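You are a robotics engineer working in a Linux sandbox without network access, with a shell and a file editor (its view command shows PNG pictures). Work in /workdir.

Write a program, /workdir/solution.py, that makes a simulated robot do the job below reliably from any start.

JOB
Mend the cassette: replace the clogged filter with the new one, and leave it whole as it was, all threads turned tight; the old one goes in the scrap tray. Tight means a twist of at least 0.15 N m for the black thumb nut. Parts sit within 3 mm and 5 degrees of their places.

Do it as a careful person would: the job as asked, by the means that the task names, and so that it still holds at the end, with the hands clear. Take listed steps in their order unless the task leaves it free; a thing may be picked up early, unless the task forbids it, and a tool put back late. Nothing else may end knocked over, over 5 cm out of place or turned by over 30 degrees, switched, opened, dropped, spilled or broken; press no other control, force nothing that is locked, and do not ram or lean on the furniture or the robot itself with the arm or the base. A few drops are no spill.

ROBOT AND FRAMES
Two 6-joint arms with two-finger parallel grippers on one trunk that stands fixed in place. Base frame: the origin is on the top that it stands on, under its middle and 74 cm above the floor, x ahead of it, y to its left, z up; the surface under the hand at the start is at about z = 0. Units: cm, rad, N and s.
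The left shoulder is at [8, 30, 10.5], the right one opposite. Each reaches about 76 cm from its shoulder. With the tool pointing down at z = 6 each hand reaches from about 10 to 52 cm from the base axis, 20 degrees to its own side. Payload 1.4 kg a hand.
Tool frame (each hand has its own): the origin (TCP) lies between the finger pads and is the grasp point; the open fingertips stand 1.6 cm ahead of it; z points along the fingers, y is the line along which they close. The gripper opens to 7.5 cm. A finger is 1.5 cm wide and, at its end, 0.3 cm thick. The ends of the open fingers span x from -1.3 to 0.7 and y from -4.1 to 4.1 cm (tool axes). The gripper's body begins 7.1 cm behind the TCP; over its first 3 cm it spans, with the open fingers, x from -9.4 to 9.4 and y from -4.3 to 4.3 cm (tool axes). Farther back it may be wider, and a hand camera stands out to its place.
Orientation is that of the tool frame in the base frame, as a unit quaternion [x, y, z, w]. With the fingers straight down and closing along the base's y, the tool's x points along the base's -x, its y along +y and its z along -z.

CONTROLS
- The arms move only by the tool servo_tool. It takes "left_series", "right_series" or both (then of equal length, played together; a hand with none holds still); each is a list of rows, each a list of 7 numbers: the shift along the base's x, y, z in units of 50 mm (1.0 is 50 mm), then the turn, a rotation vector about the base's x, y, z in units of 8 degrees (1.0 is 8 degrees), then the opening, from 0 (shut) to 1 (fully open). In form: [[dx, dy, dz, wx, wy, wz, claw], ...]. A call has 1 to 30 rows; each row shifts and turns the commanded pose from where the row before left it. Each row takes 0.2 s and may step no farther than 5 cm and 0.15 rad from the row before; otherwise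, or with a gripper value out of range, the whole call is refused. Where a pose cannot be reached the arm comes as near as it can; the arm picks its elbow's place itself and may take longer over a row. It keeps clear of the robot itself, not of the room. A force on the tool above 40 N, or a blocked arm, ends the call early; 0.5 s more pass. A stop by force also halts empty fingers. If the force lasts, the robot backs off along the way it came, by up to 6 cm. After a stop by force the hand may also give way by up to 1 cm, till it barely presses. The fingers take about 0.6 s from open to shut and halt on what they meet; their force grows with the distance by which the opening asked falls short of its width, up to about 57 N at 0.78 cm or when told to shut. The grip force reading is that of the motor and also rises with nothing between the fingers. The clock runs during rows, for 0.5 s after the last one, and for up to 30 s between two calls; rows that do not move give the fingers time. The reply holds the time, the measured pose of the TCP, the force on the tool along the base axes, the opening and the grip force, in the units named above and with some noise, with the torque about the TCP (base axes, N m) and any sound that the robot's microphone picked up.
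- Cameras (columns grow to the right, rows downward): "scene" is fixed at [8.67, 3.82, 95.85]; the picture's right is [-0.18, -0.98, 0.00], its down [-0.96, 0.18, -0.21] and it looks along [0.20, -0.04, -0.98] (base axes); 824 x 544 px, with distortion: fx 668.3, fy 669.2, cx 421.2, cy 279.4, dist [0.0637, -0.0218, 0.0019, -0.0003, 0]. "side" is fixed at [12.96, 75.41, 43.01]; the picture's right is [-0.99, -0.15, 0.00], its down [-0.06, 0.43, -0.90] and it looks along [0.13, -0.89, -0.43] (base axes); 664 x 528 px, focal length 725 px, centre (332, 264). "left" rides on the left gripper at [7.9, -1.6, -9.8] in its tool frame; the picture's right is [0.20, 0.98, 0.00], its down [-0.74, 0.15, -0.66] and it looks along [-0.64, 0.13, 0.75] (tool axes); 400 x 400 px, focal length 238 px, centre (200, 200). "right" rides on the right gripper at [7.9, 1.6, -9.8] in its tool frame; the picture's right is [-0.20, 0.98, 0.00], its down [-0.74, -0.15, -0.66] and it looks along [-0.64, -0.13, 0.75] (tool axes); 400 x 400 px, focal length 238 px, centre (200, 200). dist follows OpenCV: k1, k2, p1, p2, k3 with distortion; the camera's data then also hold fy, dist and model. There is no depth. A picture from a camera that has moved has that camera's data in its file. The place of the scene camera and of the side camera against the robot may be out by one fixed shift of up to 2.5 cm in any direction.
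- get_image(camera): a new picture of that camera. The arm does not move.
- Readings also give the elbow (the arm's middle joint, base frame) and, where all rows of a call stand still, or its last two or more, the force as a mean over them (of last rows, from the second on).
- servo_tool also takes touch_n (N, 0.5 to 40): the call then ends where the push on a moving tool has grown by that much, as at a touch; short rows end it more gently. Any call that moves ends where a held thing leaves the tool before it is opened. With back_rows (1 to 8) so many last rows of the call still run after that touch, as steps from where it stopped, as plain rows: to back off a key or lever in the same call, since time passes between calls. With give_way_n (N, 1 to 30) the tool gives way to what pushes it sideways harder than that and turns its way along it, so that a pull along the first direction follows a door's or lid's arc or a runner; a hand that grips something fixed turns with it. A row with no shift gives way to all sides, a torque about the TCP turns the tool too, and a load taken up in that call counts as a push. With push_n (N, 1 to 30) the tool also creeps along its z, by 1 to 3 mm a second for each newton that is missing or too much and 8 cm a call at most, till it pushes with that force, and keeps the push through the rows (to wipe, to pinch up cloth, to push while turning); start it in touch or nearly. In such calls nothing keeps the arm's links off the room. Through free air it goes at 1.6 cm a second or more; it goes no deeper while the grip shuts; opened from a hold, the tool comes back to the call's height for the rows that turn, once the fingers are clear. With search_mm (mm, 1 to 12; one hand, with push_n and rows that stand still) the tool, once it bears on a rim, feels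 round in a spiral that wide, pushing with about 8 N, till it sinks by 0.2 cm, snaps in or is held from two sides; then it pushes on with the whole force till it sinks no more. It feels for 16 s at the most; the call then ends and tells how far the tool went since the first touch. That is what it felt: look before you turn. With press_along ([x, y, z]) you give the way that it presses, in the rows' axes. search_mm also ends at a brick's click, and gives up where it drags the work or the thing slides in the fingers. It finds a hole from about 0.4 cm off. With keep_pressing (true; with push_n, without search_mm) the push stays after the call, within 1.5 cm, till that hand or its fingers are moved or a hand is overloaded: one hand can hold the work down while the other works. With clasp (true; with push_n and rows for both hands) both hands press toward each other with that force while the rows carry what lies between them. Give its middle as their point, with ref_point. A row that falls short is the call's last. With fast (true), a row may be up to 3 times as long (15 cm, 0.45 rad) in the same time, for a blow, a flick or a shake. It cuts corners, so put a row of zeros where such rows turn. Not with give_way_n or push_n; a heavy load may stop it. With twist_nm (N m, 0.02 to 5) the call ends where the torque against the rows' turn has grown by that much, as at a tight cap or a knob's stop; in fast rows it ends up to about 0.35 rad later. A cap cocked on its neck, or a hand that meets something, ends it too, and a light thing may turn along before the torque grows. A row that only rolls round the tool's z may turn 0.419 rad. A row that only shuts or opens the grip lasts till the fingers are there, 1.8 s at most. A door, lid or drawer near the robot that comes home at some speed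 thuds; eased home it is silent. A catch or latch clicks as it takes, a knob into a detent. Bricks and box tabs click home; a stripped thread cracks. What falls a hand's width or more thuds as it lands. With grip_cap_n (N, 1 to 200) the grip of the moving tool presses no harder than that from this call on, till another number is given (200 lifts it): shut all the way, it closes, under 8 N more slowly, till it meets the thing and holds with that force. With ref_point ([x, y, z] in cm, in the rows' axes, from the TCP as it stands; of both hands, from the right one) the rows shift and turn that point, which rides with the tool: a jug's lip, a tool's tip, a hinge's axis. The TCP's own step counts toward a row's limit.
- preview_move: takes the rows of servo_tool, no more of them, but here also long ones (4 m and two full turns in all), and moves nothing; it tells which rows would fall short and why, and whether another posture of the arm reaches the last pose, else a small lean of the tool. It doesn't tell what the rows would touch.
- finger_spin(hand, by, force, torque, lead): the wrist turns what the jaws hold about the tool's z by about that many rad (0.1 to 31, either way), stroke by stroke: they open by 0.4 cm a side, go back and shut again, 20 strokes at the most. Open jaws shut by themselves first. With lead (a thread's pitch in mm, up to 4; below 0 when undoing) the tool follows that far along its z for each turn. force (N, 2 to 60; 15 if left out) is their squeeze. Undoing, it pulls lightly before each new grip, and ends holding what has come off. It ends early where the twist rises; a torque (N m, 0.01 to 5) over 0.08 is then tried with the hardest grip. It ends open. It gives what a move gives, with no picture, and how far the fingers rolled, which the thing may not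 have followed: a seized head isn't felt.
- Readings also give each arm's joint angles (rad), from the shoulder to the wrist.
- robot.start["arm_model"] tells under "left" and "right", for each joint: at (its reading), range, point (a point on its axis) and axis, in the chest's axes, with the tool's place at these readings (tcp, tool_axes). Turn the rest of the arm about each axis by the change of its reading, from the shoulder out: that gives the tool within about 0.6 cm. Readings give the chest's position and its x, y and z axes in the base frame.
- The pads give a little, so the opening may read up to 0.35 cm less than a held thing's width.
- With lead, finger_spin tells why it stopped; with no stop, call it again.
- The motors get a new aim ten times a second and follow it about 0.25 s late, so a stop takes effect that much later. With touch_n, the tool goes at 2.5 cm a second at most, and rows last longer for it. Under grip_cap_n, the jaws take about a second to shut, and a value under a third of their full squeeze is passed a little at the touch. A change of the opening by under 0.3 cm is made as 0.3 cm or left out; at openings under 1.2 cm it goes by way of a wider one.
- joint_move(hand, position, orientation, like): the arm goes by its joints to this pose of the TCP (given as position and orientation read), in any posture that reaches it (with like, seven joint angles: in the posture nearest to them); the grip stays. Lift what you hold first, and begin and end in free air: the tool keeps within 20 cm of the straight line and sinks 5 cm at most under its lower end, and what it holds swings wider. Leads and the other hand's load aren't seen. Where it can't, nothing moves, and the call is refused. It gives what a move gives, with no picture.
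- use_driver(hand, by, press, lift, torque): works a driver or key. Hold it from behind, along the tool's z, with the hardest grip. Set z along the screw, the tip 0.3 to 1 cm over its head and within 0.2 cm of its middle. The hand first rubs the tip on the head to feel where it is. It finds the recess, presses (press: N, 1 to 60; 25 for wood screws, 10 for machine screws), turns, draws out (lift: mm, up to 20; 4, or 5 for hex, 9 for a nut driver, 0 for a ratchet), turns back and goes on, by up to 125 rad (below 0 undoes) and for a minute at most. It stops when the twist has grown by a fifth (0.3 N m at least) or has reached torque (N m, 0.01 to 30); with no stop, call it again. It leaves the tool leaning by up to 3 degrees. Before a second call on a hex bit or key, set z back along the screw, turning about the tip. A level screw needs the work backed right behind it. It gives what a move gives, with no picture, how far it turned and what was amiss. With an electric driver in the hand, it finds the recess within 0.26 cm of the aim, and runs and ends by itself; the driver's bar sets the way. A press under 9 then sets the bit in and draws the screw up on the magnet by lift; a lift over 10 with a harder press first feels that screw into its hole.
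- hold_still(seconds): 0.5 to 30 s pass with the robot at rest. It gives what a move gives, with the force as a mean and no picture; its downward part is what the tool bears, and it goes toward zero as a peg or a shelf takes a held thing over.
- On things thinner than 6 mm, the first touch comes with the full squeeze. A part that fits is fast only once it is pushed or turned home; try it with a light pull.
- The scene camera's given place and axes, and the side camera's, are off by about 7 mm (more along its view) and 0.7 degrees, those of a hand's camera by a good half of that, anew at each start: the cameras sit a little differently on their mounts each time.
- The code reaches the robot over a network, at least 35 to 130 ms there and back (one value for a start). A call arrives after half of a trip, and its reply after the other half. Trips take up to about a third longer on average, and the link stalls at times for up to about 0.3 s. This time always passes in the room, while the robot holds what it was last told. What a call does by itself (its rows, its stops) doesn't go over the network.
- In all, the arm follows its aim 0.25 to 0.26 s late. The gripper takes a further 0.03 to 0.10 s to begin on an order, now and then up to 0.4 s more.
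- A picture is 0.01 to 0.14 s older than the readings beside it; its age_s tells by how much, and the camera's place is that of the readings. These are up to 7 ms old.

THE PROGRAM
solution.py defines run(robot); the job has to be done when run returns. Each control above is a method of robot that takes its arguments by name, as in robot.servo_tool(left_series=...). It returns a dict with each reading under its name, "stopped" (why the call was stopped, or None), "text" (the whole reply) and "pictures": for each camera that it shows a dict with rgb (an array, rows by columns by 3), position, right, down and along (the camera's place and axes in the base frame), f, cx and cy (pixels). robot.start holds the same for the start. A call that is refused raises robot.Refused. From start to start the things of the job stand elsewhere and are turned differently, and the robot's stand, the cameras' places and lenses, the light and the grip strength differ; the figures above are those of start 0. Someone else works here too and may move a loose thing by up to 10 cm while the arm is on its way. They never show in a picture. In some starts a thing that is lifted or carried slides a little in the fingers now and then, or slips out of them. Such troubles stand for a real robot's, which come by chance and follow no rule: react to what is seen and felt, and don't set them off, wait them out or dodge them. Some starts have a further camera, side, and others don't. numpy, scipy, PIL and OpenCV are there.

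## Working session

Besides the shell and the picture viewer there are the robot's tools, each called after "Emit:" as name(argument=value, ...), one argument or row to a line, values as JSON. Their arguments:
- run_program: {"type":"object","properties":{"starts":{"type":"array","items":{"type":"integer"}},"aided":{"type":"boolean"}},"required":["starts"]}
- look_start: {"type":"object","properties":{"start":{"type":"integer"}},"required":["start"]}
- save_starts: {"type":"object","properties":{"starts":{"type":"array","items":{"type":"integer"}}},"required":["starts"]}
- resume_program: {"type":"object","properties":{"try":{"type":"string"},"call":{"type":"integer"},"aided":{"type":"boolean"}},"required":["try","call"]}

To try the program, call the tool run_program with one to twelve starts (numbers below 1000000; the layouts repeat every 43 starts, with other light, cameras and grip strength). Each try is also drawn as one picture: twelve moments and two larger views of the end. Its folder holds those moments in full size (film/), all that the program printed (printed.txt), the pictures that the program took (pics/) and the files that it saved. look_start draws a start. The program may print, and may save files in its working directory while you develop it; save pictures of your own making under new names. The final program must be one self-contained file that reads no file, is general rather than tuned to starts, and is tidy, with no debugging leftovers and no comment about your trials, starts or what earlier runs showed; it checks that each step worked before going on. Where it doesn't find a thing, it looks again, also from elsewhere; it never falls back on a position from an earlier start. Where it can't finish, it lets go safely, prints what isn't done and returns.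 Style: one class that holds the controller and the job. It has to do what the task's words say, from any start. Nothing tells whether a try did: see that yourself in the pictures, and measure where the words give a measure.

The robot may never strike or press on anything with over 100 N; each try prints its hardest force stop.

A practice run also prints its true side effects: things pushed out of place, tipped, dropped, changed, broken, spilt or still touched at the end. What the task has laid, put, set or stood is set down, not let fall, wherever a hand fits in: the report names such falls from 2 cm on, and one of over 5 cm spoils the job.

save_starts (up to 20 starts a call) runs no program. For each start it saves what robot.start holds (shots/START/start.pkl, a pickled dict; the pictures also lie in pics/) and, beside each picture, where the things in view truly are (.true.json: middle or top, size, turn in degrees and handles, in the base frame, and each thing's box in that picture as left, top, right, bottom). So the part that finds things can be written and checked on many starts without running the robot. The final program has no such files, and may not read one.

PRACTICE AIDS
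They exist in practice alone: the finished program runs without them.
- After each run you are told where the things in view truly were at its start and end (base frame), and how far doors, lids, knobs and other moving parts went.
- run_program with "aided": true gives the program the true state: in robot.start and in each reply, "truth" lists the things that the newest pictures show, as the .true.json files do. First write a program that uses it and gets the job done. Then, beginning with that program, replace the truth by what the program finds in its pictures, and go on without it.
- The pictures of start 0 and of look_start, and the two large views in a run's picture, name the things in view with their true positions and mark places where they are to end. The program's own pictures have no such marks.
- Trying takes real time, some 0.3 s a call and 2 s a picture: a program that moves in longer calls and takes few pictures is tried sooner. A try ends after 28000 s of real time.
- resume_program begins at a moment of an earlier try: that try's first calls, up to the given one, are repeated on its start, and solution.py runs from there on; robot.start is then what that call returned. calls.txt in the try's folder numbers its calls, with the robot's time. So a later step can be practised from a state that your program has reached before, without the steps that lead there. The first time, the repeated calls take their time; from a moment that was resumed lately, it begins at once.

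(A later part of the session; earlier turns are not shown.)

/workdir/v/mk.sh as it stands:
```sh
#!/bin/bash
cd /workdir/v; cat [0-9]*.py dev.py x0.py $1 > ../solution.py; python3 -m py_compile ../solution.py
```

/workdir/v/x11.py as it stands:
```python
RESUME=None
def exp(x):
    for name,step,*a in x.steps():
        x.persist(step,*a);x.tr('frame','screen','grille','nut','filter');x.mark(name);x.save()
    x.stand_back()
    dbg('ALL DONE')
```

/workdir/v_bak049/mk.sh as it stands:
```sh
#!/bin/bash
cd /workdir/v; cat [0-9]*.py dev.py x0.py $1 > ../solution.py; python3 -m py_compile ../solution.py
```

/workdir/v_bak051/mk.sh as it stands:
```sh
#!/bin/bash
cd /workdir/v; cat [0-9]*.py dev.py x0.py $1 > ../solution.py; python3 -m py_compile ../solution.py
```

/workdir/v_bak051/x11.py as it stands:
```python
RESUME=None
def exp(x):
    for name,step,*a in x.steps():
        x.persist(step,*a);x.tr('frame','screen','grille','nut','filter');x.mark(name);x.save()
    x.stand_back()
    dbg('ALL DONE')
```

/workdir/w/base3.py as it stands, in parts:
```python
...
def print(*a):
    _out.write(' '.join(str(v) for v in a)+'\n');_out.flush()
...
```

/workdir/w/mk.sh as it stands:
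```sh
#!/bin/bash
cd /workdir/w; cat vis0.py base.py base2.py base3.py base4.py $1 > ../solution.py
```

View /workdir/runs/057_start206/film/07_804s.png

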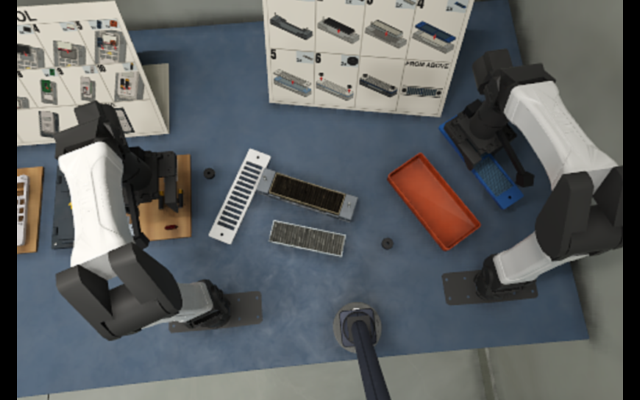

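Emit:
run_program(
  starts=[208,209,210,211,212,213,214],
  aided=false,
)

```text
start 208: the program ran to its end; ended at 1427 s after 726 calls; force stops 0; side effects: none; picture: runs/058_start208/film.png
truly, at the start (base frame, cm): cassette frame middle [37.1, -6.4, 2.8], turned -149.0 degrees; carbon pad middle [37.1, -6.4, 0.7], turned -149.0 degrees; new filter middle [37.4, 23.0, 0.8], turned 130.0 degrees; dust screen middle [37.1, -6.4, 3.1], turned -149.0 degrees; grille middle [37.1, -6.4, 3.9], turned -149.0 degrees; black thumb nut middle [45.6, -1.2, 5.0], turned -149.0 degrees; black thumb nut middle [28.5, -11.6, 5.0], turned -149.0 degrees; clogged filter middle [37.1, -6.4, 1.9], turned -149.0 degrees; scrap tray top [26.6, -26.7, 0.4], turned -89.0 degrees; battery lid middle [38.7, 39.2, 1.7], turned -90.0 degrees; black battery middle [31.9, 37.0, 1.5], turned -90.0 degrees; black battery middle [31.9, 41.4, 1.5], turned -90.0 degrees; scrap tray middle [26.6, -26.7, 1.4], turned -89.0 degrees; parts board middle [32.9, 44.2, 0.8], turned -90.0 degrees; infrared window middle [25.3, 39.2, 1.4], turned -87.0 degrees; circuit board middle [35.9, 49.3, 2.1], turned -92.0 degrees
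truly, at the end (base frame, cm): cassette frame middle [36.9, -6.3, 2.8], turned -148.0 degrees; carbon pad middle [36.9, -6.3, 0.7], turned -149.0 degrees; new filter middle [36.9, -6.3, 1.9], turned 31.0 degrees; dust screen middle [36.9, -6.4, 3.1], turned -148.0 degrees; grille middle [37.0, -6.4, 3.9], turned -148.0 degrees; black thumb nut middle [45.4, -1.1, 5.0], turned 137.0 degrees; black thumb nut middle [28.4, -11.6, 5.0], turned 106.0 degrees; clogged filter middle [26.7, -26.8, 1.2], turned -179.0 degrees; scrap tray top [26.6, -26.7, 0.4], turned -89.0 degrees; infrared window middle [25.3, 39.2, 1.4], turned -87.0 degrees; black battery middle [31.9, 37.0, 1.5], turned -90.0 degrees; black battery middle [31.9, 41.4, 1.5], turned -90.0 degrees; parts board middle [32.9, 44.2, 0.8], turned -90.0 degrees; key mat middle [26.1, 49.4, 1.2], turned -90.0 degrees; scrap tray middle [26.6, -26.7, 1.4], turned -89.0 degrees; battery lid middle [38.7, 39.2, 1.7], turned -90.0 degrees
Done: find the cassette, the new filter and the tray.
Done: bring the cassette between the hands.
Done: take off the left nut.
Done: take off the right nut.
Done: take off the grille.
Done: take off the screen.
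Done: put the clogged filter in the scrap tray.
Done: put in the new filter.
Done: put in the screen.
Done: put in the grille.
Done: tighten the left nut.
Done: tighten the right nut.
Done: put the cassette back in its place.

start 209: the program ran to its end; ended at 1498 s after 749 calls; force stops 0; side effects: none; picture: runs/058_start209/film.png
truly, at the start (base frame, cm): cassette frame middle [28.3, -4.8, 2.8], turned -108.0 degrees; carbon pad middle [28.3, -4.8, 0.7], turned -108.0 degrees; new filter middle [24.8, 18.7, 0.8], turned 6.0 degrees; dust screen middle [28.3, -4.8, 3.1], turned -108.0 degrees; grille middle [28.3, -4.8, 3.9], turned -108.0 degrees; black thumb nut middle [31.4, 4.7, 5.0], turned -108.0 degrees; black thumb nut middle [25.2, -14.3, 5.0], turned -108.0 degrees; clogged filter middle [28.3, -4.8, 1.9], turned -108.0 degrees; scrap tray top [36.7, -28.2, 0.4], turned -77.0 degrees; battery lid middle [38.7, 29.2, 1.7], turned -90.0 degrees; scrap tray middle [36.7, -28.2, 1.4], turned -77.0 degrees; black battery middle [31.9, 31.4, 1.5], turned -90.0 degrees; black battery middle [31.9, 27.0, 1.5], turned -90.0 degrees; parts board middle [32.9, 34.2, 0.8], turned -90.0 degrees; circuit board middle [35.9, 39.3, 2.1], turned -92.0 degrees; infrared window middle [25.3, 29.2, 1.4], turned -87.0 degrees
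truly, at the end (base frame, cm): cassette frame middle [28.2, -4.7, 2.8], turned -109.0 degrees; carbon pad middle [28.2, -4.8, 0.7], turned -109.0 degrees; new filter middle [28.2, -4.8, 1.9], turned -109.0 degrees; dust screen middle [28.2, -4.8, 3.1], turned -109.0 degrees; grille middle [28.2, -4.8, 3.9], turned -109.0 degrees; black thumb nut middle [31.4, 4.7, 5.0], turned 159.0 degrees; black thumb nut middle [25.0, -14.2, 5.0], turned 138.0 degrees; clogged filter middle [36.8, -28.0, 1.2], turned -167.0 degrees; scrap tray top [36.7, -28.2, 0.4], turned -77.0 degrees; key mat middle [26.1, 39.4, 1.2], turned -90.0 degrees; black battery middle [31.9, 31.4, 1.5], turned -90.0 degrees; parts board middle [32.9, 34.2, 0.8], turned -90.0 degrees; circuit board middle [35.9, 39.3, 2.1], turned -92.0 degrees; infrared window middle [25.3, 29.2, 1.4], turned -87.0 degrees; black battery middle [31.9, 27.0, 1.5], turned -90.0 degrees; scrap tray middle [36.7, -28.2, 1.4], turned -77.0 degrees
Done: find the cassette, the new filter and the tray.
Done: bring the cassette between the hands.
Done: take off the left nut.
Done: take off the right nut.
Done: take off the grille.
Done: take off the screen.
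Done: put the clogged filter in the scrap tray.
Done: put in the new filter.
Done: put in the screen.
Done: put in the grille.
Done: tighten the left nut.
Trying again: the right hand did not get its grip.
Trying again: the right nut was not where it had been.
Done: tighten the right nut.
Done: put the cassette back in its place.

start 210: the program ran to its end; ended at 1443 s after 724 calls; force stops 0; side effects: none; picture: runs/058_start210/film.png
truly, at the start (base frame, cm): cassette frame middle [17.9, 1.9, 2.8], turned -77.0 degrees; carbon pad middle [17.9, 1.9, 0.7], turned -77.0 degrees; new filter middle [37.1, 4.0, 0.8], turned 143.0 degrees; dust screen middle [17.9, 1.9, 3.1], turned -77.0 degrees; grille middle [17.9, 1.9, 3.9], turned -77.0 degrees; black thumb nut middle [15.6, 11.7, 5.0], turned -77.0 degrees; black thumb nut middle [20.2, -7.8, 5.0], turned -77.0 degrees; clogged filter middle [17.9, 1.9, 1.9], turned -77.0 degrees; scrap tray top [37.5, -14.2, 0.4], turned 72.0 degrees; battery lid middle [38.7, 39.2, 1.7], turned -90.0 degrees; black battery middle [31.9, 37.0, 1.5], turned -90.0 degrees; black battery middle [31.9, 41.4, 1.5], turned -90.0 degrees; scrap tray middle [37.5, -14.2, 1.4], turned 72.0 degrees; parts board middle [32.9, 44.2, 0.8], turned -90.0 degrees; infrared window middle [25.3, 39.2, 1.4], turned -87.0 degrees; circuit board middle [35.9, 49.3, 2.1], turned -92.0 degrees
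truly, at the end (base frame, cm): cassette frame middle [17.9, 2.0, 2.8], turned -77.0 degrees; carbon pad middle [17.9, 2.1, 0.7], turned -77.0 degrees; new filter middle [17.9, 2.0, 1.9], turned 103.0 degrees; dust screen middle [17.9, 2.1, 3.1], turned -77.0 degrees; grille middle [17.9, 2.1, 3.9], turned -77.0 degrees; black thumb nut middle [15.6, 11.8, 5.0], turned -172.0 degrees; black thumb nut middle [20.1, -7.7, 5.0], turned -178.0 degrees; clogged filter middle [37.5, -14.3, 1.2], turned 162.0 degrees; scrap tray top [37.5, -14.2, 0.4], turned 72.0 degrees; infrared window middle [25.3, 39.2, 1.4], turned -87.0 degrees; black battery middle [31.9, 37.0, 1.5], turned -90.0 degrees; black battery middle [31.9, 41.4, 1.5], turned -90.0 degrees; parts board middle [32.9, 44.2, 0.8], turned -90.0 degrees; key mat middle [26.1, 49.4, 1.2], turned -90.0 degrees; battery lid middle [38.7, 39.2, 1.7], turned -90.0 degrees; scrap tray middle [37.5, -14.2, 1.4], turned 72.0 degrees
Done: find the cassette, the new filter and the tray.
Done: bring the cassette between the hands.
Done: take off the left nut.
Done: take off the right nut.
Done: take off the grille.
Done: take off the screen.
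Done: put the clogged filter in the scrap tray.
Done: put in the new filter.
Done: put in the screen.
Done: put in the grille.
Done: tighten the left nut.
Done: tighten the right nut.
Done: put the cassette back in its place.

start 211: the program ran to its end; ended at 1432 s after 708 calls; force stops 0; side effects: none; picture: runs/058_start211/film.png
truly, at the start (base frame, cm): cassette frame middle [33.4, -8.6, 2.8], turned -77.0 degrees; carbon pad middle [33.4, -8.6, 0.7], turned -77.0 degrees; new filter middle [16.7, 13.1, 0.8], turned -22.0 degrees; dust screen middle [33.4, -8.6, 3.1], turned -77.0 degrees; grille middle [33.4, -8.6, 3.9], turned -77.0 degrees; black thumb nut middle [31.1, 1.1, 5.0], turned -77.0 degrees; black thumb nut middle [35.7, -18.3, 5.0], turned -77.0 degrees; clogged filter middle [33.4, -8.6, 1.9], turned -77.0 degrees; scrap tray top [40.6, -35.7, 0.4], turned -64.0 degrees; battery lid middle [38.7, 29.2, 1.7], turned -90.0 degrees; scrap tray middle [40.6, -35.7, 1.4], turned -64.0 degrees; black battery middle [31.9, 31.4, 1.5], turned -90.0 degrees; black battery middle [31.9, 27.0, 1.5], turned -90.0 degrees; parts board middle [32.9, 34.2, 0.8], turned -90.0 degrees; circuit board middle [35.9, 39.3, 2.1], turned -92.0 degrees; infrared window middle [25.3, 29.2, 1.4], turned -87.0 degrees
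truly, at the end (base frame, cm): cassette frame middle [33.3, -8.8, 2.8], turned -77.0 degrees; carbon pad middle [33.3, -8.8, 0.7], turned -77.0 degrees; new filter middle [33.3, -8.8, 1.9], turned -77.0 degrees; dust screen middle [33.3, -8.8, 3.1], turned -77.0 degrees; grille middle [33.3, -8.7, 3.9], turned -77.0 degrees; black thumb nut middle [31.0, 1.0, 5.0], turned -155.0 degrees; black thumb nut middle [35.6, -18.5, 5.0], turned -138.0 degrees; clogged filter middle [40.5, -35.7, 1.2], turned -154.0 degrees; scrap tray top [40.6, -35.7, 0.4], turned -64.0 degrees; key mat middle [26.1, 39.4, 1.2], turned -90.0 degrees; black battery middle [31.9, 31.4, 1.5], turned -90.0 degrees; parts board middle [32.9, 34.2, 0.8], turned -90.0 degrees; circuit board middle [35.9, 39.3, 2.1], turned -92.0 degrees; infrared window middle [25.3, 29.2, 1.4], turned -87.0 degrees; black battery middle [31.9, 27.0, 1.5], turned -90.0 degrees; battery lid middle [38.7, 29.2, 1.7], turned -90.0 degrees
Done: find the cassette, the new filter and the tray.
Done: bring the cassette between the hands.
Done: take off the left nut.
Done: take off the right nut.
Done: take off the grille.
Done: take off the screen.
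Done: put the clogged filter in the scrap tray.
Done: put in the new filter.
Done: put in the screen.
Done: put in the grille.
Done: tighten the left nut.
Done: tighten the right nut.
Done: put the cassette back in its place.

start 212: the program ran to its end; ended at 1451 s after 705 calls; force stops 0; side effects: none; picture: runs/058_start212/film.png
truly, at the start (base frame, cm): cassette frame middle [33.0, -4.5, 2.8], turned -63.0 degrees; carbon pad middle [33.0, -4.5, 0.7], turned -63.0 degrees; new filter middle [23.8, 16.9, 0.8], turned 161.0 degrees; dust screen middle [33.0, -4.5, 3.1], turned -63.0 degrees; grille middle [33.0, -4.5, 3.9], turned -63.0 degrees; black thumb nut middle [28.5, 4.5, 5.0], turned -63.0 degrees; black thumb nut middle [37.4, -13.4, 5.0], turned -63.0 degrees; clogged filter middle [33.0, -4.5, 1.9], turned -63.0 degrees; scrap tray top [31.7, -27.9, 0.4], turned -88.0 degrees; battery lid middle [38.7, 39.2, 1.7], turned -90.0 degrees; scrap tray middle [31.7, -27.9, 1.4], turned -88.0 degrees; black battery middle [31.9, 37.0, 1.5], turned -90.0 degrees; black battery middle [31.9, 41.4, 1.5], turned -90.0 degrees; parts board middle [32.9, 44.2, 0.8], turned -90.0 degrees; infrared window middle [25.3, 39.2, 1.4], turned -87.0 degrees; circuit board middle [35.9, 49.3, 2.1], turned -92.0 degrees
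truly, at the end (base frame, cm): cassette frame middle [32.5, -4.4, 2.8], turned -64.0 degrees; carbon pad middle [32.5, -4.4, 0.7], turned -64.0 degrees; new filter middle [32.5, -4.5, 1.9], turned 116.0 degrees; dust screen middle [32.5, -4.5, 3.1], turned -64.0 degrees; grille middle [32.5, -4.4, 3.9], turned -64.0 degrees; black thumb nut middle [28.1, 4.5, 5.0], turned -122.0 degrees; black thumb nut middle [36.9, -13.4, 5.0], turned -168.0 degrees; clogged filter middle [31.6, -27.7, 1.2], turned -178.0 degrees; scrap tray top [31.7, -27.9, 0.4], turned -88.0 degrees; infrared window middle [25.3, 39.2, 1.4], turned -87.0 degrees; black battery middle [31.9, 37.0, 1.5], turned -90.0 degrees; black battery middle [31.9, 41.4, 1.5], turned -90.0 degrees; parts board middle [32.9, 44.2, 0.8], turned -90.0 degrees; key mat middle [26.1, 49.4, 1.2], turned -90.0 degrees; scrap tray middle [31.7, -27.9, 1.4], turned -88.0 degrees; battery lid middle [38.7, 39.2, 1.7], turned -90.0 degrees
Done: find the cassette, the new filter and the tray.
Done: bring the cassette between the hands.
Done: take off the left nut.
Done: take off the right nut.
Done: take off the grille.
Done: take off the screen.
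Done: put the clogged filter in the scrap tray.
Done: put in the new filter.
Done: put in the screen.
Done: put in the grille.
Done: tighten the left nut.
Done: tighten the right nut.
Done: put the cassette back in its place.

start 213: the program ran to its end; ended at 1644 s after 841 calls; force stops 0; side effects: none; picture: runs/058_start213/film.png
truly, at the start (base frame, cm): cassette frame middle [39.1, -5.3, 2.8], turned -127.0 degrees; carbon pad middle [39.1, -5.3, 0.7], turned -127.0 degrees; new filter middle [17.0, 5.0, 0.8], turned -132.0 degrees; dust screen middle [39.1, -5.3, 3.1], turned -127.0 degrees; grille middle [39.1, -5.3, 3.9], turned -127.0 degrees; black thumb nut middle [45.2, 2.7, 5.0], turned -127.0 degrees; black thumb nut middle [33.1, -13.3, 5.0], turned -127.0 degrees; clogged filter middle [39.1, -5.3, 1.9], turned -127.0 degrees; scrap tray top [29.3, -26.5, 0.4], turned -100.0 degrees; battery lid middle [38.7, 39.2, 1.7], turned -90.0 degrees; black battery middle [31.9, 37.0, 1.5], turned -90.0 degrees; scrap tray middle [29.3, -26.5, 1.4], turned -100.0 degrees; black battery middle [31.9, 41.4, 1.5], turned -90.0 degrees; parts board middle [32.9, 44.2, 0.8], turned -90.0 degrees; circuit board middle [35.9, 49.3, 2.1], turned -92.0 degrees; key mat middle [26.1, 49.4, 1.2], turned -90.0 degrees
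truly, at the end (base frame, cm): cassette frame middle [39.0, -5.0, 2.8], turned -128.0 degrees; carbon pad middle [39.0, -5.0, 0.7], turned -128.0 degrees; new filter middle [39.0, -5.0, 1.9], turned -128.0 degrees; dust screen middle [39.0, -5.0, 3.1], turned -127.0 degrees; grille middle [39.0, -5.0, 3.9], turned -127.0 degrees; black thumb nut middle [45.1, 3.0, 5.0], turned -31.0 degrees; black thumb nut middle [32.9, -12.9, 5.0], turned 34.0 degrees; clogged filter middle [29.2, -26.5, 1.2], turned 170.0 degrees; scrap tray top [29.3, -26.5, 0.4], turned -100.0 degrees; infrared window middle [25.3, 39.2, 1.4], turned -87.0 degrees; black battery middle [31.9, 41.4, 1.5], turned -90.0 degrees; parts board middle [32.9, 44.2, 0.8], turned -90.0 degrees; scrap tray middle [29.3, -26.5, 1.4], turned -100.0 degrees; front shell middle [32.4, 73.3, 2.2], turned -89.0 degrees; remote control leaflet middle [58.3, 61.0, 13.3], turned -90.0 degrees; parts board middle [32.9, 77.8, 0.8], turned -90.0 degrees
Done: find the cassette, the new filter and the tray.
Done: bring the cassette between the hands.
Trying again: the left nut has not come off.
Done: take off the left nut.
Done: take off the right nut.
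Done: take off the grille.
Done: take off the screen.
Done: put the clogged filter in the scrap tray.
Done: put in the new filter.
Done: put in the screen.
Trying again: the grille slipped out of the left hand.
Done: put in the grille.
Done: tighten the left nut.
Trying again: the right nut was not where it had been.
Done: tighten the right nut.
Done: put the cassette back in its place.

start 214: the program ran to its end; ended at 1530 s after 771 calls; force stops 0; side effects: none; picture: runs/058_start214/film.png
truly, at the start (base frame, cm): cassette frame middle [21.8, -7.9, 2.8], turned -38.0 degrees; carbon pad middle [21.8, -7.9, 0.7], turned -38.0 degrees; new filter middle [28.6, 17.0, 0.8], turned -89.0 degrees; dust screen middle [21.8, -7.9, 3.1], turned -38.0 degrees; grille middle [21.8, -7.9, 3.9], turned -38.0 degrees; black thumb nut middle [13.9, -1.8, 5.0], turned -38.0 degrees; black thumb nut middle [29.7, -14.1, 5.0], turned -38.0 degrees; clogged filter middle [21.8, -7.9, 1.9], turned -38.0 degrees; scrap tray top [28.0, -25.1, 0.4], turned -91.0 degrees; battery lid middle [33.7, 34.2, 1.7], turned -90.0 degrees; black battery middle [26.9, 32.0, 1.5], turned -90.0 degrees; scrap tray middle [28.0, -25.1, 1.4], turned -91.0 degrees; black battery middle [26.9, 36.4, 1.5], turned -90.0 degrees; parts board middle [27.9, 39.2, 0.8], turned -90.0 degrees; circuit board middle [30.9, 44.3, 2.1], turned -92.0 degrees; infrared window middle [20.3, 34.2, 1.4], turned -87.0 degrees
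truly, at the end (base frame, cm): cassette frame middle [21.9, -8.2, 2.8], turned -38.0 degrees; carbon pad middle [21.8, -8.2, 0.7], turned -38.0 degrees; new filter middle [21.8, -8.2, 1.9], turned -38.0 degrees; dust screen middle [21.8, -8.2, 3.1], turned -38.0 degrees; grille middle [21.8, -8.2, 3.9], turned -38.0 degrees; black thumb nut middle [14.0, -2.0, 5.0], turned -80.0 degrees; black thumb nut middle [29.7, -14.3, 5.0], turned -149.0 degrees; clogged filter middle [27.8, -25.0, 1.2], turned 179.0 degrees; scrap tray top [28.0, -25.1, 0.4], turned -91.0 degrees; black battery middle [26.9, 36.4, 1.5], turned -90.0 degrees; parts board middle [27.9, 39.2, 0.8], turned -90.0 degrees; black battery middle [26.9, 32.0, 1.5], turned -90.0 degrees; infrared window middle [20.3, 34.2, 1.4], turned -87.0 degrees; circuit board middle [30.9, 44.3, 2.1], turned -92.0 degrees; battery lid middle [33.7, 34.2, 1.7], turned -90.0 degrees; scrap tray middle [28.0, -25.1, 1.4], turned -91.0 degrees
Done: find the cassette, the new filter and the tray.
Done: bring the cassette between the hands.
Done: take off the left nut.
Done: take off the right nut.
Done: take off the grille.
Done: take off the screen.
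Done: put the clogged filter in the scrap tray.
Done: put in the new filter.
Done: put in the screen.
Done: put in the grille.
Done: tighten the left nut.
Done: tighten the right nut.
Done: put the cassette back in its place.
```

```bash
cd /workdir && grep -n "    def " solution.py | sed -n 1,200p | awk '{printf "%s ", $1 $3} END {print ""}'; grep -n "twist\|TIGHT\|PITCH" solution.py
```

```text
297:__init__(self, 320:new_arm(self, 333:chain(self, 344:tool(self, 354:eye(self, 359:roll_for(self, 364:joints_for(self, 379:joint_room(self, 384:balls(self, 391:room(self, 414:take_reading(self, 427:rows(self, 441:play(self, 457:passable(self, 463:follow(self, 473:wiggle(self, 480:set_gap(self, 486:line(self, 508:move(self, 516:settle(self, 529:leaning(self, 534:aloft(self, 540:overhead(self, 552:rise(self, 561:travel(self, 569:cross(self, 580:rest_pose(self, 585:rest(self, 592:hulls(self, 598:blind_spots(self, 607:photograph(self, 622:measure_grasp(self, 624:fitted(deviations, 643:place_of(self, 648:freedom(self, 653:suppose(self, 661:anchor(self, 666:expect(self, 668:relative(state): 679:fit(self, 689:learn(self, 696:ground(self, 705:candidates(self, 740:lookalike_at(self, 747:spot(self, 749:fitted(place, 771:recognise(self, 773:convincing(fit, 798:see(self, 801:viewpoints(self, 822:locate(self, 837:survey(self): 851:nearer_hands(self, 854:search(self, 856:verify(fit): 871:find(self, 880:cassette(self): 883:stud(self, 888:boxes(self, 893:footprints(self, 900:colours(self, 911:vote(self, 916:chart(self, 929:margins(self, 939:reaches(self, 943:carrier(self, 946:grips(self, 960:finger_clash(self, 969:access(self, 976:options(self, 995:plan(self, 1010:plan_drag(self, 1030:parking_place(self, 1059:room_for_layers(self): 1067:plan_empty_handed(self, 1070:way_is_clear(self, 1075:work_place(self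): 1099:persist(self, 1112:withdraw(self): 1121:lose(self, 1128:note_fall(self, 1132:find_lost(self): 1144:lay(self, 1150:descend(self, 1156:approach(self, 1174:grasp(self, 1188:let_go(self, 1198:drag_clear(self, 1219:crowded(self, 1223:hemmed_in(self, 1230:take(self, 1250:take_onto(self, 1252:targets(): 1258:lift(self, 1270:set_down(self, 1286:park(self, 1306:stir(self, 1319:sunk(self, 1327:start_afresh(self, 1333:guide_home(self, 1350:build_in(self, 1366:in_tray(self, 1376:discard(self, 1385:shift_cassette(self, 1412:at_stud(self, 1418:roll_at_stud(self, 1421:arc(self, 1431:stroke_range(self, 1443:width_at_stud(self, 1446:nut_grip(self, 1450:across(self, 1459:clamp(self, 1469:unclamp(self): 1474:grip_nut(self, 1482:check_nut(self, 1491:turn_to(self, 1501:grip_anew(self, 1507:unscrew(self, 1536:came_along(self, 1548:take_off_nut(self, 1555:feel_nut(self, 1568:start_nut(self, 1591:twist(self, 1595:tighten(self, 1606:screw_on(self, 1627:get_to_know_the_table(self): 1643:make_ready(self): 1657:put_cassette_back(self): 1666:stand_back(self): 1683:steps(self): 1694:do(self): 
26:STUD, STUD_TOP, PITCH = 10.0, 5.6, .1  # the studs' distance from the cassette's middle, height and thread
29:TIGHT = .45                 # the twist (N m) to which a nut is turned; the wrist's friction is up to .15 of it
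1425:            q = self.joints_for(hand, self.at_stud(hand, roll, z + (roll - start) * PITCH / (2 * np.pi)), path[-1])
1448:        return NUT_GRIP + np.clip(self.undone[hand] or 0, 0, THREAD) * PITCH / (2 * np.pi)
1511:        not turned. So one stroke ends short of that place, and the strokes near it feel for the twist.
1517:            self.turn_to(hand, high, **{"twist_nm": .2} if near_end else {"fast": True})
1571:        level = SEATS["nut"] + THREAD * PITCH / (2 * np.pi)
1587:        self.turn_to(hand, max(roll - 1.5, -1.9), twist_nm=.2)
1591:    def twist(self, hand):
1597:        twists = []
1601:            twists.append(self.twist(hand))
1602:            if min(twists[-2:]) > TIGHT and len(twists) > 1 or twists[-1] > TIGHT + .12:
1604:        return np.median(twists[-5:]) > TIGHT - .1
1613:            self.turn_to(hand, low, fast=self.undone[hand] > 10, twist_nm=.2)
1614:            if (self.reading["stopped"] or self.twist(hand) > .25) and self.tighten(hand, low):
```

```bash
cd /workdir && tail -n 190 runs/058_start213/calls.txt | awk '{printf "%s:%s:%s ", $1,$2,substr($4,1,5)} END {print ""}'; ls *.py *.sh | tr '\n' ' '; cat mk.sh; cat x11.py | head -120
```

```text
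652:1256.1:servo 653:1257.9:servo 654:1263.2:servo 655:1264.6:servo 656:1265.8:servo 657:1267.6:servo 658:1269.9:servo 659:1271.1:servo 660:1273.7:servo 661:1275.3:servo 662:1280.9:servo 663:1282.1:servo 664:1283.5:servo 665:1285.2:servo 666:1288.6:servo 667:1289.8:servo 668:1291.0:servo 669:1293.1:servo 670:1296.2:servo 671:1297.4:servo 672:1300.0:servo 673:1301.7:servo 674:1312.8:servo 675:1314.0:servo 676:1316.6:servo 677:1318.3:servo 678:1326.3:servo 679:1327.5:servo 680:1328.2:servo 681:1329.4:servo 682:1330.2:servo 683:1331.3:servo 684:1333.1:servo 685:1334.3:servo 686:1335.5:servo 687:1336.6:servo 688:1338.4:servo 689:1339.6:servo 690:1341.2:servo 691:1342.6:servo 692:1346.6:servo 693:1352.2:servo 694:1352.2:get_i 695:1353.8:servo 696:1355.7:servo 697:1355.7:get_i 698:1357.2:servo 699:1357.3:get_i 700:1360.1:servo 701:1360.1:get_i 702:1362.8:servo 703:1362.9:get_i 704:1364.3:servo 705:1365.9:servo 706:1368.1:servo 707:1370.3:servo 708:1372.5:servo 709:1375.1:servo 710:1377.3:servo 711:1380.1:servo 712:1382.2:servo 713:1384.0:servo 714:1385.6:servo 715:1385.7:get_i 716:1388.9:servo 717:1389.0:get_i 718:1395.8:servo 719:1397.7:servo 720:1397.8:get_i 721:1400.5:servo 722:1400.5:get_i 723:1401.8:servo 724:1404.0:servo 725:1408.1:servo 726:1409.3:servo 727:1409.3:get_i 728:1410.6:servo 729:1410.7:get_i 730:1412.8:servo 731:1415.0:servo 732:1417.2:servo 733:1420.2:servo 734:1420.3:get_i 735:1422.7:servo 736:1422.7:get_i 737:1424.9:servo 738:1426.1:servo 739:1428.0:servo 740:1429.2:servo 741:1430.5:servo 742:1431.5:servo 743:1436.2:servo 744:1440.8:servo 745:1440.8:get_i 746:1442.1:servo 747:1443.2:servo 748:1445.4:servo 749:1447.6:servo 750:1449.8:servo 751:1452.6:servo 752:1454.8:servo 753:1456.9:servo 754:1457.9:servo 755:1462.1:servo 756:1462.2:get_i 757:1463.4:servo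 758:1464.6:servo 759:1466.8:servo 760:1468.9:servo 761:1471.7:servo 762:1473.9:servo 763:1475.7:servo 764:1475.8:previ 765:1475.9:previ 766:1477.8:servo 767:1479.0:servo 768:1481.6:servo 769:1483.3:servo 770:1488.9:servo 771:1490.3:servo 772:1492.9:servo 773:1494.7:servo 774:1499.8:servo 775:1501.0:servo 776:1503.6:servo 777:1505.4:servo 778:1511.0:servo 779:1512.1:servo 780:1514.7:servo 781:1516.5:servo 782:1521.7:servo 783:1522.9:servo 784:1525.5:servo 785:1527.2:servo 786:1532.4:servo 787:1533.6:servo 788:1536.2:servo 789:1538.0:servo 790:1542.8:servo 791:1544.0:servo 792:1546.6:servo 793:1548.3:servo 794:1553.2:servo 795:1554.3:servo 796:1556.9:servo 797:1558.7:servo 798:1568.9:servo 799:1570.1:servo 800:1572.6:servo 801:1574.4:servo 802:1581.8:servo 803:1583.0:servo 804:1584.0:servo 805:1585.1:servo 806:1585.9:servo 807:1586.7:servo 808:1587.5:servo 809:1588.3:servo 810:1589.0:servo 811:1590.2:servo 812:1592.0:servo 813:1593.2:servo 814:1594.3:servo 815:1595.5:servo 816:1597.3:servo 817:1598.5:servo 818:1599.7:servo 819:1604.3:servo 820:1606.7:servo 821:1606.8:get_i 822:1607.9:servo 823:1609.5:servo 824:1609.5:get_i 825:1610.8:servo 826:1612.2:servo 827:1614.3:servo 828:1616.5:servo 829:1618.7:servo 830:1621.9:servo 831:1624.1:servo 832:1625.6:servo 833:1630.0:servo 834:1632.2:servo 835:1633.4:servo 836:1635.2:servo 837:1636.6:servo 838:1637.8:servo 839:1639.5:servo 840:1639.5:get_i 841:1643.9:servo 
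final_v1.py solution.py ls: cannot access '*.sh': No such file or directory
cat: mk.sh: No such file or directory
cat: x11.py: No such file or directory
```

```bash
cd /workdir && ls . v | tr '\n' ' '; echo; sed -n 1491,1506p solution.py; sed -n 1591,1626p solution.py
cat > probe.py <<'EOF'
import numpy as np


def run(robot):
    def show(tag, r):
        print(tag, "roll %.3f" % r["left_joint angles"][-1], "torque", np.round(r["left_wrist_torque"], 3),
              "gap", r["left_finger_gap"], "z", r["left_position"][2])
    show("start", robot.start)
    show("still", robot.hold_still(seconds=1))
    for i in range(14):
        step = (.06 if i < 10 else .14) / np.radians(8)
        show("undo %d" % i, robot.servo_tool(left_series=[[0, 0, 0, 0, 0, step, 0]] + [[0] * 7] * 2))
    for i in range(20):
        step = -(.14 if i < 4 else .06) / np.radians(8)
        r = robot.servo_tool(left_series=[[0, 0, 0, 0, 0, step, 0]] + [[0] * 7] * 2)
        show("tighten %d" % i, r)
        if abs(r["left_wrist_torque"][2]) > .6:
            break
EOF
```

```text
.: __pycache__ final_v1.py pics runs shots solution.py start0 v v_bak029 v_bak033 v_bak037 v_bak038 v_bak045 v_bak049 v_bak051 w  v: 0head.py 1geom.py 2shape.py 3arm.py 4see.py 5find.py 6plan.py 7hand.py 8nuts.py 9job.py a.png b.png cl.py dev.py e30.py e31.py e32.py e33.py e34.py e35.py e36.py e37.py e38.py e39.py e40.py e41.py e42.py e43.py e44.py e45.py e52.py e53.py e54.py ed.py lay.py lib.py m0.png mk.sh ov.py p1.py p2.py seq.py sm.sh t1.py t10.py t11.py t12.py t13.py t14.py t15.py t16.py t17.py t18.py t19.py t2.py t20.py t21.py t22.py t23.pkl t23.py t24.py t25.py t26.py t27.py t28.py t29.py t3.py t30.py t31.py t32.py t33.py t4.py t40.py t41.py t42.py t43.py t44.py t45.py t46.py t47.py t48.py t5.py t50.py t51.py t52.py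 t53.py t6.py t7.py t8.py t9.py x0.py x1.py x10.py x11.py x12.py x13.py x14.py x15.py x16.py x17.py x18.py x19.py x2.py x20.py x21.py x22.py x23.py x3.py x4.py x5.py x6.py x7.py x8.py x9.py 
    def turn_to(self, hand, roll, **options):
        """Turns the hand about its stud, and with it the nut if the fingers are shut."""
        start, shut = self.roll_at_stud(hand), not self.arms[hand].gap
        path = self.arc(hand, start, roll, self.nut_grip(hand), .28 if shut else .42)
        if path:
            self.follow(hand, path, **options)
        if shut:
            self.check_nut(hand)
            self.undone[hand] += self.roll_at_stud(hand) - start

    def grip_anew(self, hand, roll, force):
        self.set_gap(hand, 4.2)
        self.turn_to(hand, roll, fast=True)
        self.set_gap(hand, 0, force)
        self.check_nut(hand)

    def twist(self, hand):
        """The torque with which the nut resists being tightened, with some of the wrist's friction."""
        return self.reading[hand + "_wrist_torque"][2]

    def tighten(self, hand, low):
        """Turns the nut on in small steps until it is tight. Returns whether it is."""
        twists = []
        self.grip_anew(hand, max(low + 1.6, 0), 200)
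        for _ in range(12):
            self.turn_to(hand, self.roll_at_stud(hand) - .12)
            twists.append(self.twist(hand))
            if min(twists[-2:]) > TIGHT and len(twists) > 1 or twists[-1] > TIGHT + .12:
                return True
        return np.median(twists[-5:]) > TIGHT - .1

    def screw_on(self, hand):
        """Puts on the nut of a hand's side, runs it down and tightens it."""
        self.make_ready()
        if self.undone[hand] is None:
            self.start_nut(hand)
        low, high = self.grip_nut(hand, 30)
        while self.undone[hand] > -15:
            self.turn_to(hand, low, fast=self.undone[hand] > 10, twist_nm=.2)
            if (self.reading["stopped"] or self.twist(hand) > .25) and self.tighten(hand, low):
                break
            self.grip_anew(hand, high, 30)
        self.let_go(hand, 2.6)
        if not -15 < self.undone[hand] < 8:
            self.undone[hand] = max(self.undone[hand], 0)
            self.unscrew(hand)
            raise Trouble(f"the {hand} nut did not run down its thread")
        self.undone[hand] = 0.0
        self.unclamp()

    # ------------------------------------------------------------ the job
```

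```bash
cd /workdir && cmp solution.py final_v1.py && cp probe.py solution.py
```

```text
(no output)
```

Emit:
resume_program(
  try="058_start213",
  call=682,
)

```text
start 213: the program ran to its end; ended at 1360 s after 25 calls; force stops 0; side effects: fc tray is still touched; fc nut0 is still touched; picture: runs/059_start213/film.png
truly, at the start (base frame, cm): cassette frame middle [39.1, -5.3, 2.8], turned -127.0 degrees; carbon pad middle [39.1, -5.3, 0.7], turned -127.0 degrees; new filter middle [17.0, 5.0, 0.8], turned -132.0 degrees; dust screen middle [39.1, -5.3, 3.1], turned -127.0 degrees; grille middle [39.1, -5.3, 3.9], turned -127.0 degrees; black thumb nut middle [45.2, 2.7, 5.0], turned -127.0 degrees; black thumb nut middle [33.1, -13.3, 5.0], turned -127.0 degrees; clogged filter middle [39.1, -5.3, 1.9], turned -127.0 degrees; scrap tray top [29.3, -26.5, 0.4], turned -100.0 degrees; battery lid middle [38.7, 39.2, 1.7], turned -90.0 degrees; black battery middle [31.9, 37.0, 1.5], turned -90.0 degrees; scrap tray middle [29.3, -26.5, 1.4], turned -100.0 degrees; black battery middle [31.9, 41.4, 1.5], turned -90.0 degrees; parts board middle [32.9, 44.2, 0.8], turned -90.0 degrees; circuit board middle [35.9, 49.3, 2.1], turned -92.0 degrees; key mat middle [26.1, 49.4, 1.2], turned -90.0 degrees
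truly, at the end (base frame, cm): cassette frame middle [28.5, -2.5, 2.9], turned -111.0 degrees; carbon pad middle [28.5, -2.6, 0.8], turned -111.0 degrees; new filter middle [28.5, -2.5, 1.9], turned -111.0 degrees; dust screen middle [28.4, -2.6, 3.2], turned -111.0 degrees; grille middle [28.5, -2.6, 4.0], turned -111.0 degrees; black thumb nut middle [32.0, 6.8, 5.0], turned -7.0 degrees; black thumb nut middle [16.5, -11.2, 0.7], turned -179.0 degrees; clogged filter middle [29.2, -26.5, 1.2], turned 170.0 degrees; scrap tray top [29.3, -26.5, 0.4], turned -100.0 degrees; scrap tray middle [29.3, -26.5, 1.4], turned -100.0 degrees; black battery middle [31.9, 37.0, 1.5], turned -90.0 degrees; battery lid middle [38.7, 39.2, 1.7], turned -90.0 degrees; infrared window middle [25.3, 39.2, 1.4], turned -87.0 degrees; black battery middle [31.9, 41.4, 1.5], turned -90.0 degrees; filter cassette leaflet middle [63.6, -11.1, 13.3], turned -100.0 degrees; parts board middle [32.9, 44.2, 0.8], turned -90.0 degrees
start roll -0.031 torque [0.07 0.16 0.66] gap 2.39 z 6.41
still roll -0.037 torque [0.15 0.18 0.52] gap 2.39 z 6.4
undo 0 roll -0.035 torque [0.04 0.19 0.14] gap 2.39 z 6.41
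undo 1 roll -0.009 torque [-0.08  0.09 -0.11] gap 2.39 z 6.39
undo 2 roll 0.044 torque [-0.1   0.09 -0.09] gap 2.37 z 6.41
undo 3 roll 0.096 torque [-0.09  0.12 -0.16] gap 2.34 z 6.38
undo 4 roll 0.136 torque [-0.01  0.09 -0.27] gap 2.31 z 6.35
undo 5 roll 0.176 torque [-0.18 -0.01 -0.39] gap 2.31 z 6.35
undo 6 roll 0.215 torque [-0.16 -0.01 -0.55] gap 2.31 z 6.34
undo 7 roll 0.257 torque [-0.14 -0.16 -0.73] gap 2.31 z 6.33
undo 8 roll 0.305 torque [-0.21 -0.09 -0.75] gap 2.34 z 6.3
undo 9 roll 0.349 torque [-0.43 -0.09 -0.79] gap 2.34 z 6.28
undo 10 roll 0.473 torque [-0.4   0.06 -0.85] gap 2.39 z 6.24
undo 11 roll 0.593 torque [-0.44  0.03 -0.87] gap 2.47 z 6.24
undo 12 roll 0.737 torque [-0.49  0.13 -0.7 ] gap 2.5 z 6.23
undo 13 roll 0.887 torque [-0.53  0.26 -0.45] gap 2.5 z 6.2
tighten 0 roll 0.834 torque [0.03 0.19 0.05] gap 2.5 z 6.22
tighten 1 roll 0.737 torque [0.09 0.12 0.27] gap 2.47 z 6.29
tighten 2 roll 0.623 torque [0.02 0.12 0.41] gap 2.47 z 6.33
tighten 3 roll 0.501 torque [-0.01  0.08  0.47] gap 2.47 z 6.36
tighten 4 roll 0.435 torque [-0.03 -0.01  0.38] gap 2.44 z 6.36
tighten 5 roll 0.367 torque [-0.13 -0.05  0.26] gap 2.39 z 6.35
tighten 6 roll 0.295 torque [ 0.06 -0.1   0.13] gap 2.34 z 6.36
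tighten 7 roll 0.257 torque [-0.08  0.05  0.31] gap 2.29 z 6.37
tighten 8 roll 0.232 torque [0.06 0.1  0.5 ] gap 2.29 z 6.37
tighten 9 roll 0.190 torque [0.08 0.09 0.62] gap 2.29 z 6.39
```

```bash
cd /workdir && cp final_v1.py solution.py && rm probe.py && cmp solution.py runs/058_start214/solution.py && cmp solution.py runs/055_start172/solution.py && python3 -m py_compile solution.py && echo "restored, identical to the tested file"; grep -l "Trying again" runs/05[5678]_*/printed.txt | wc -l; grep -l "slipped" runs/05[5678]_*/printed.txt | wc -l; grep -h "Trying again" runs/05[5678]_*/printed.txt | sort | uniq -c; grep -h "slipped" runs/05[5678]_*/printed.txt | wc -l; grep -c "^Done" runs/05[5678]_*/printed.txt | cut -d: -f2 | sort | uniq -c
```

```text
restored, identical to the tested file
13
10
      1 Trying again: a place is out of the left hand's reach.
      1 Trying again: the clogged filter slipped out of the right hand.
      2 Trying again: the clogged filter was not where it had been.
      2 Trying again: the grille slipped out of the left hand.
      3 Trying again: the grille slipped out of the right hand.
      1 Trying again: the left nut has not come off.
      1 Trying again: the left nut was not where it had been.
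      1 Trying again: the new filter did not go home.
      2 Trying again: the right hand did not get its grip.
      2 Trying again: the right nut was not where it had been.
      1 Trying again: the screen did not go home.
      4 Trying again: the screen slipped out of the left hand.
      6 Trying again: the screen slipped out of the right hand.
      1 Trying again: the screen was not where it had been.
16
     43 13
```

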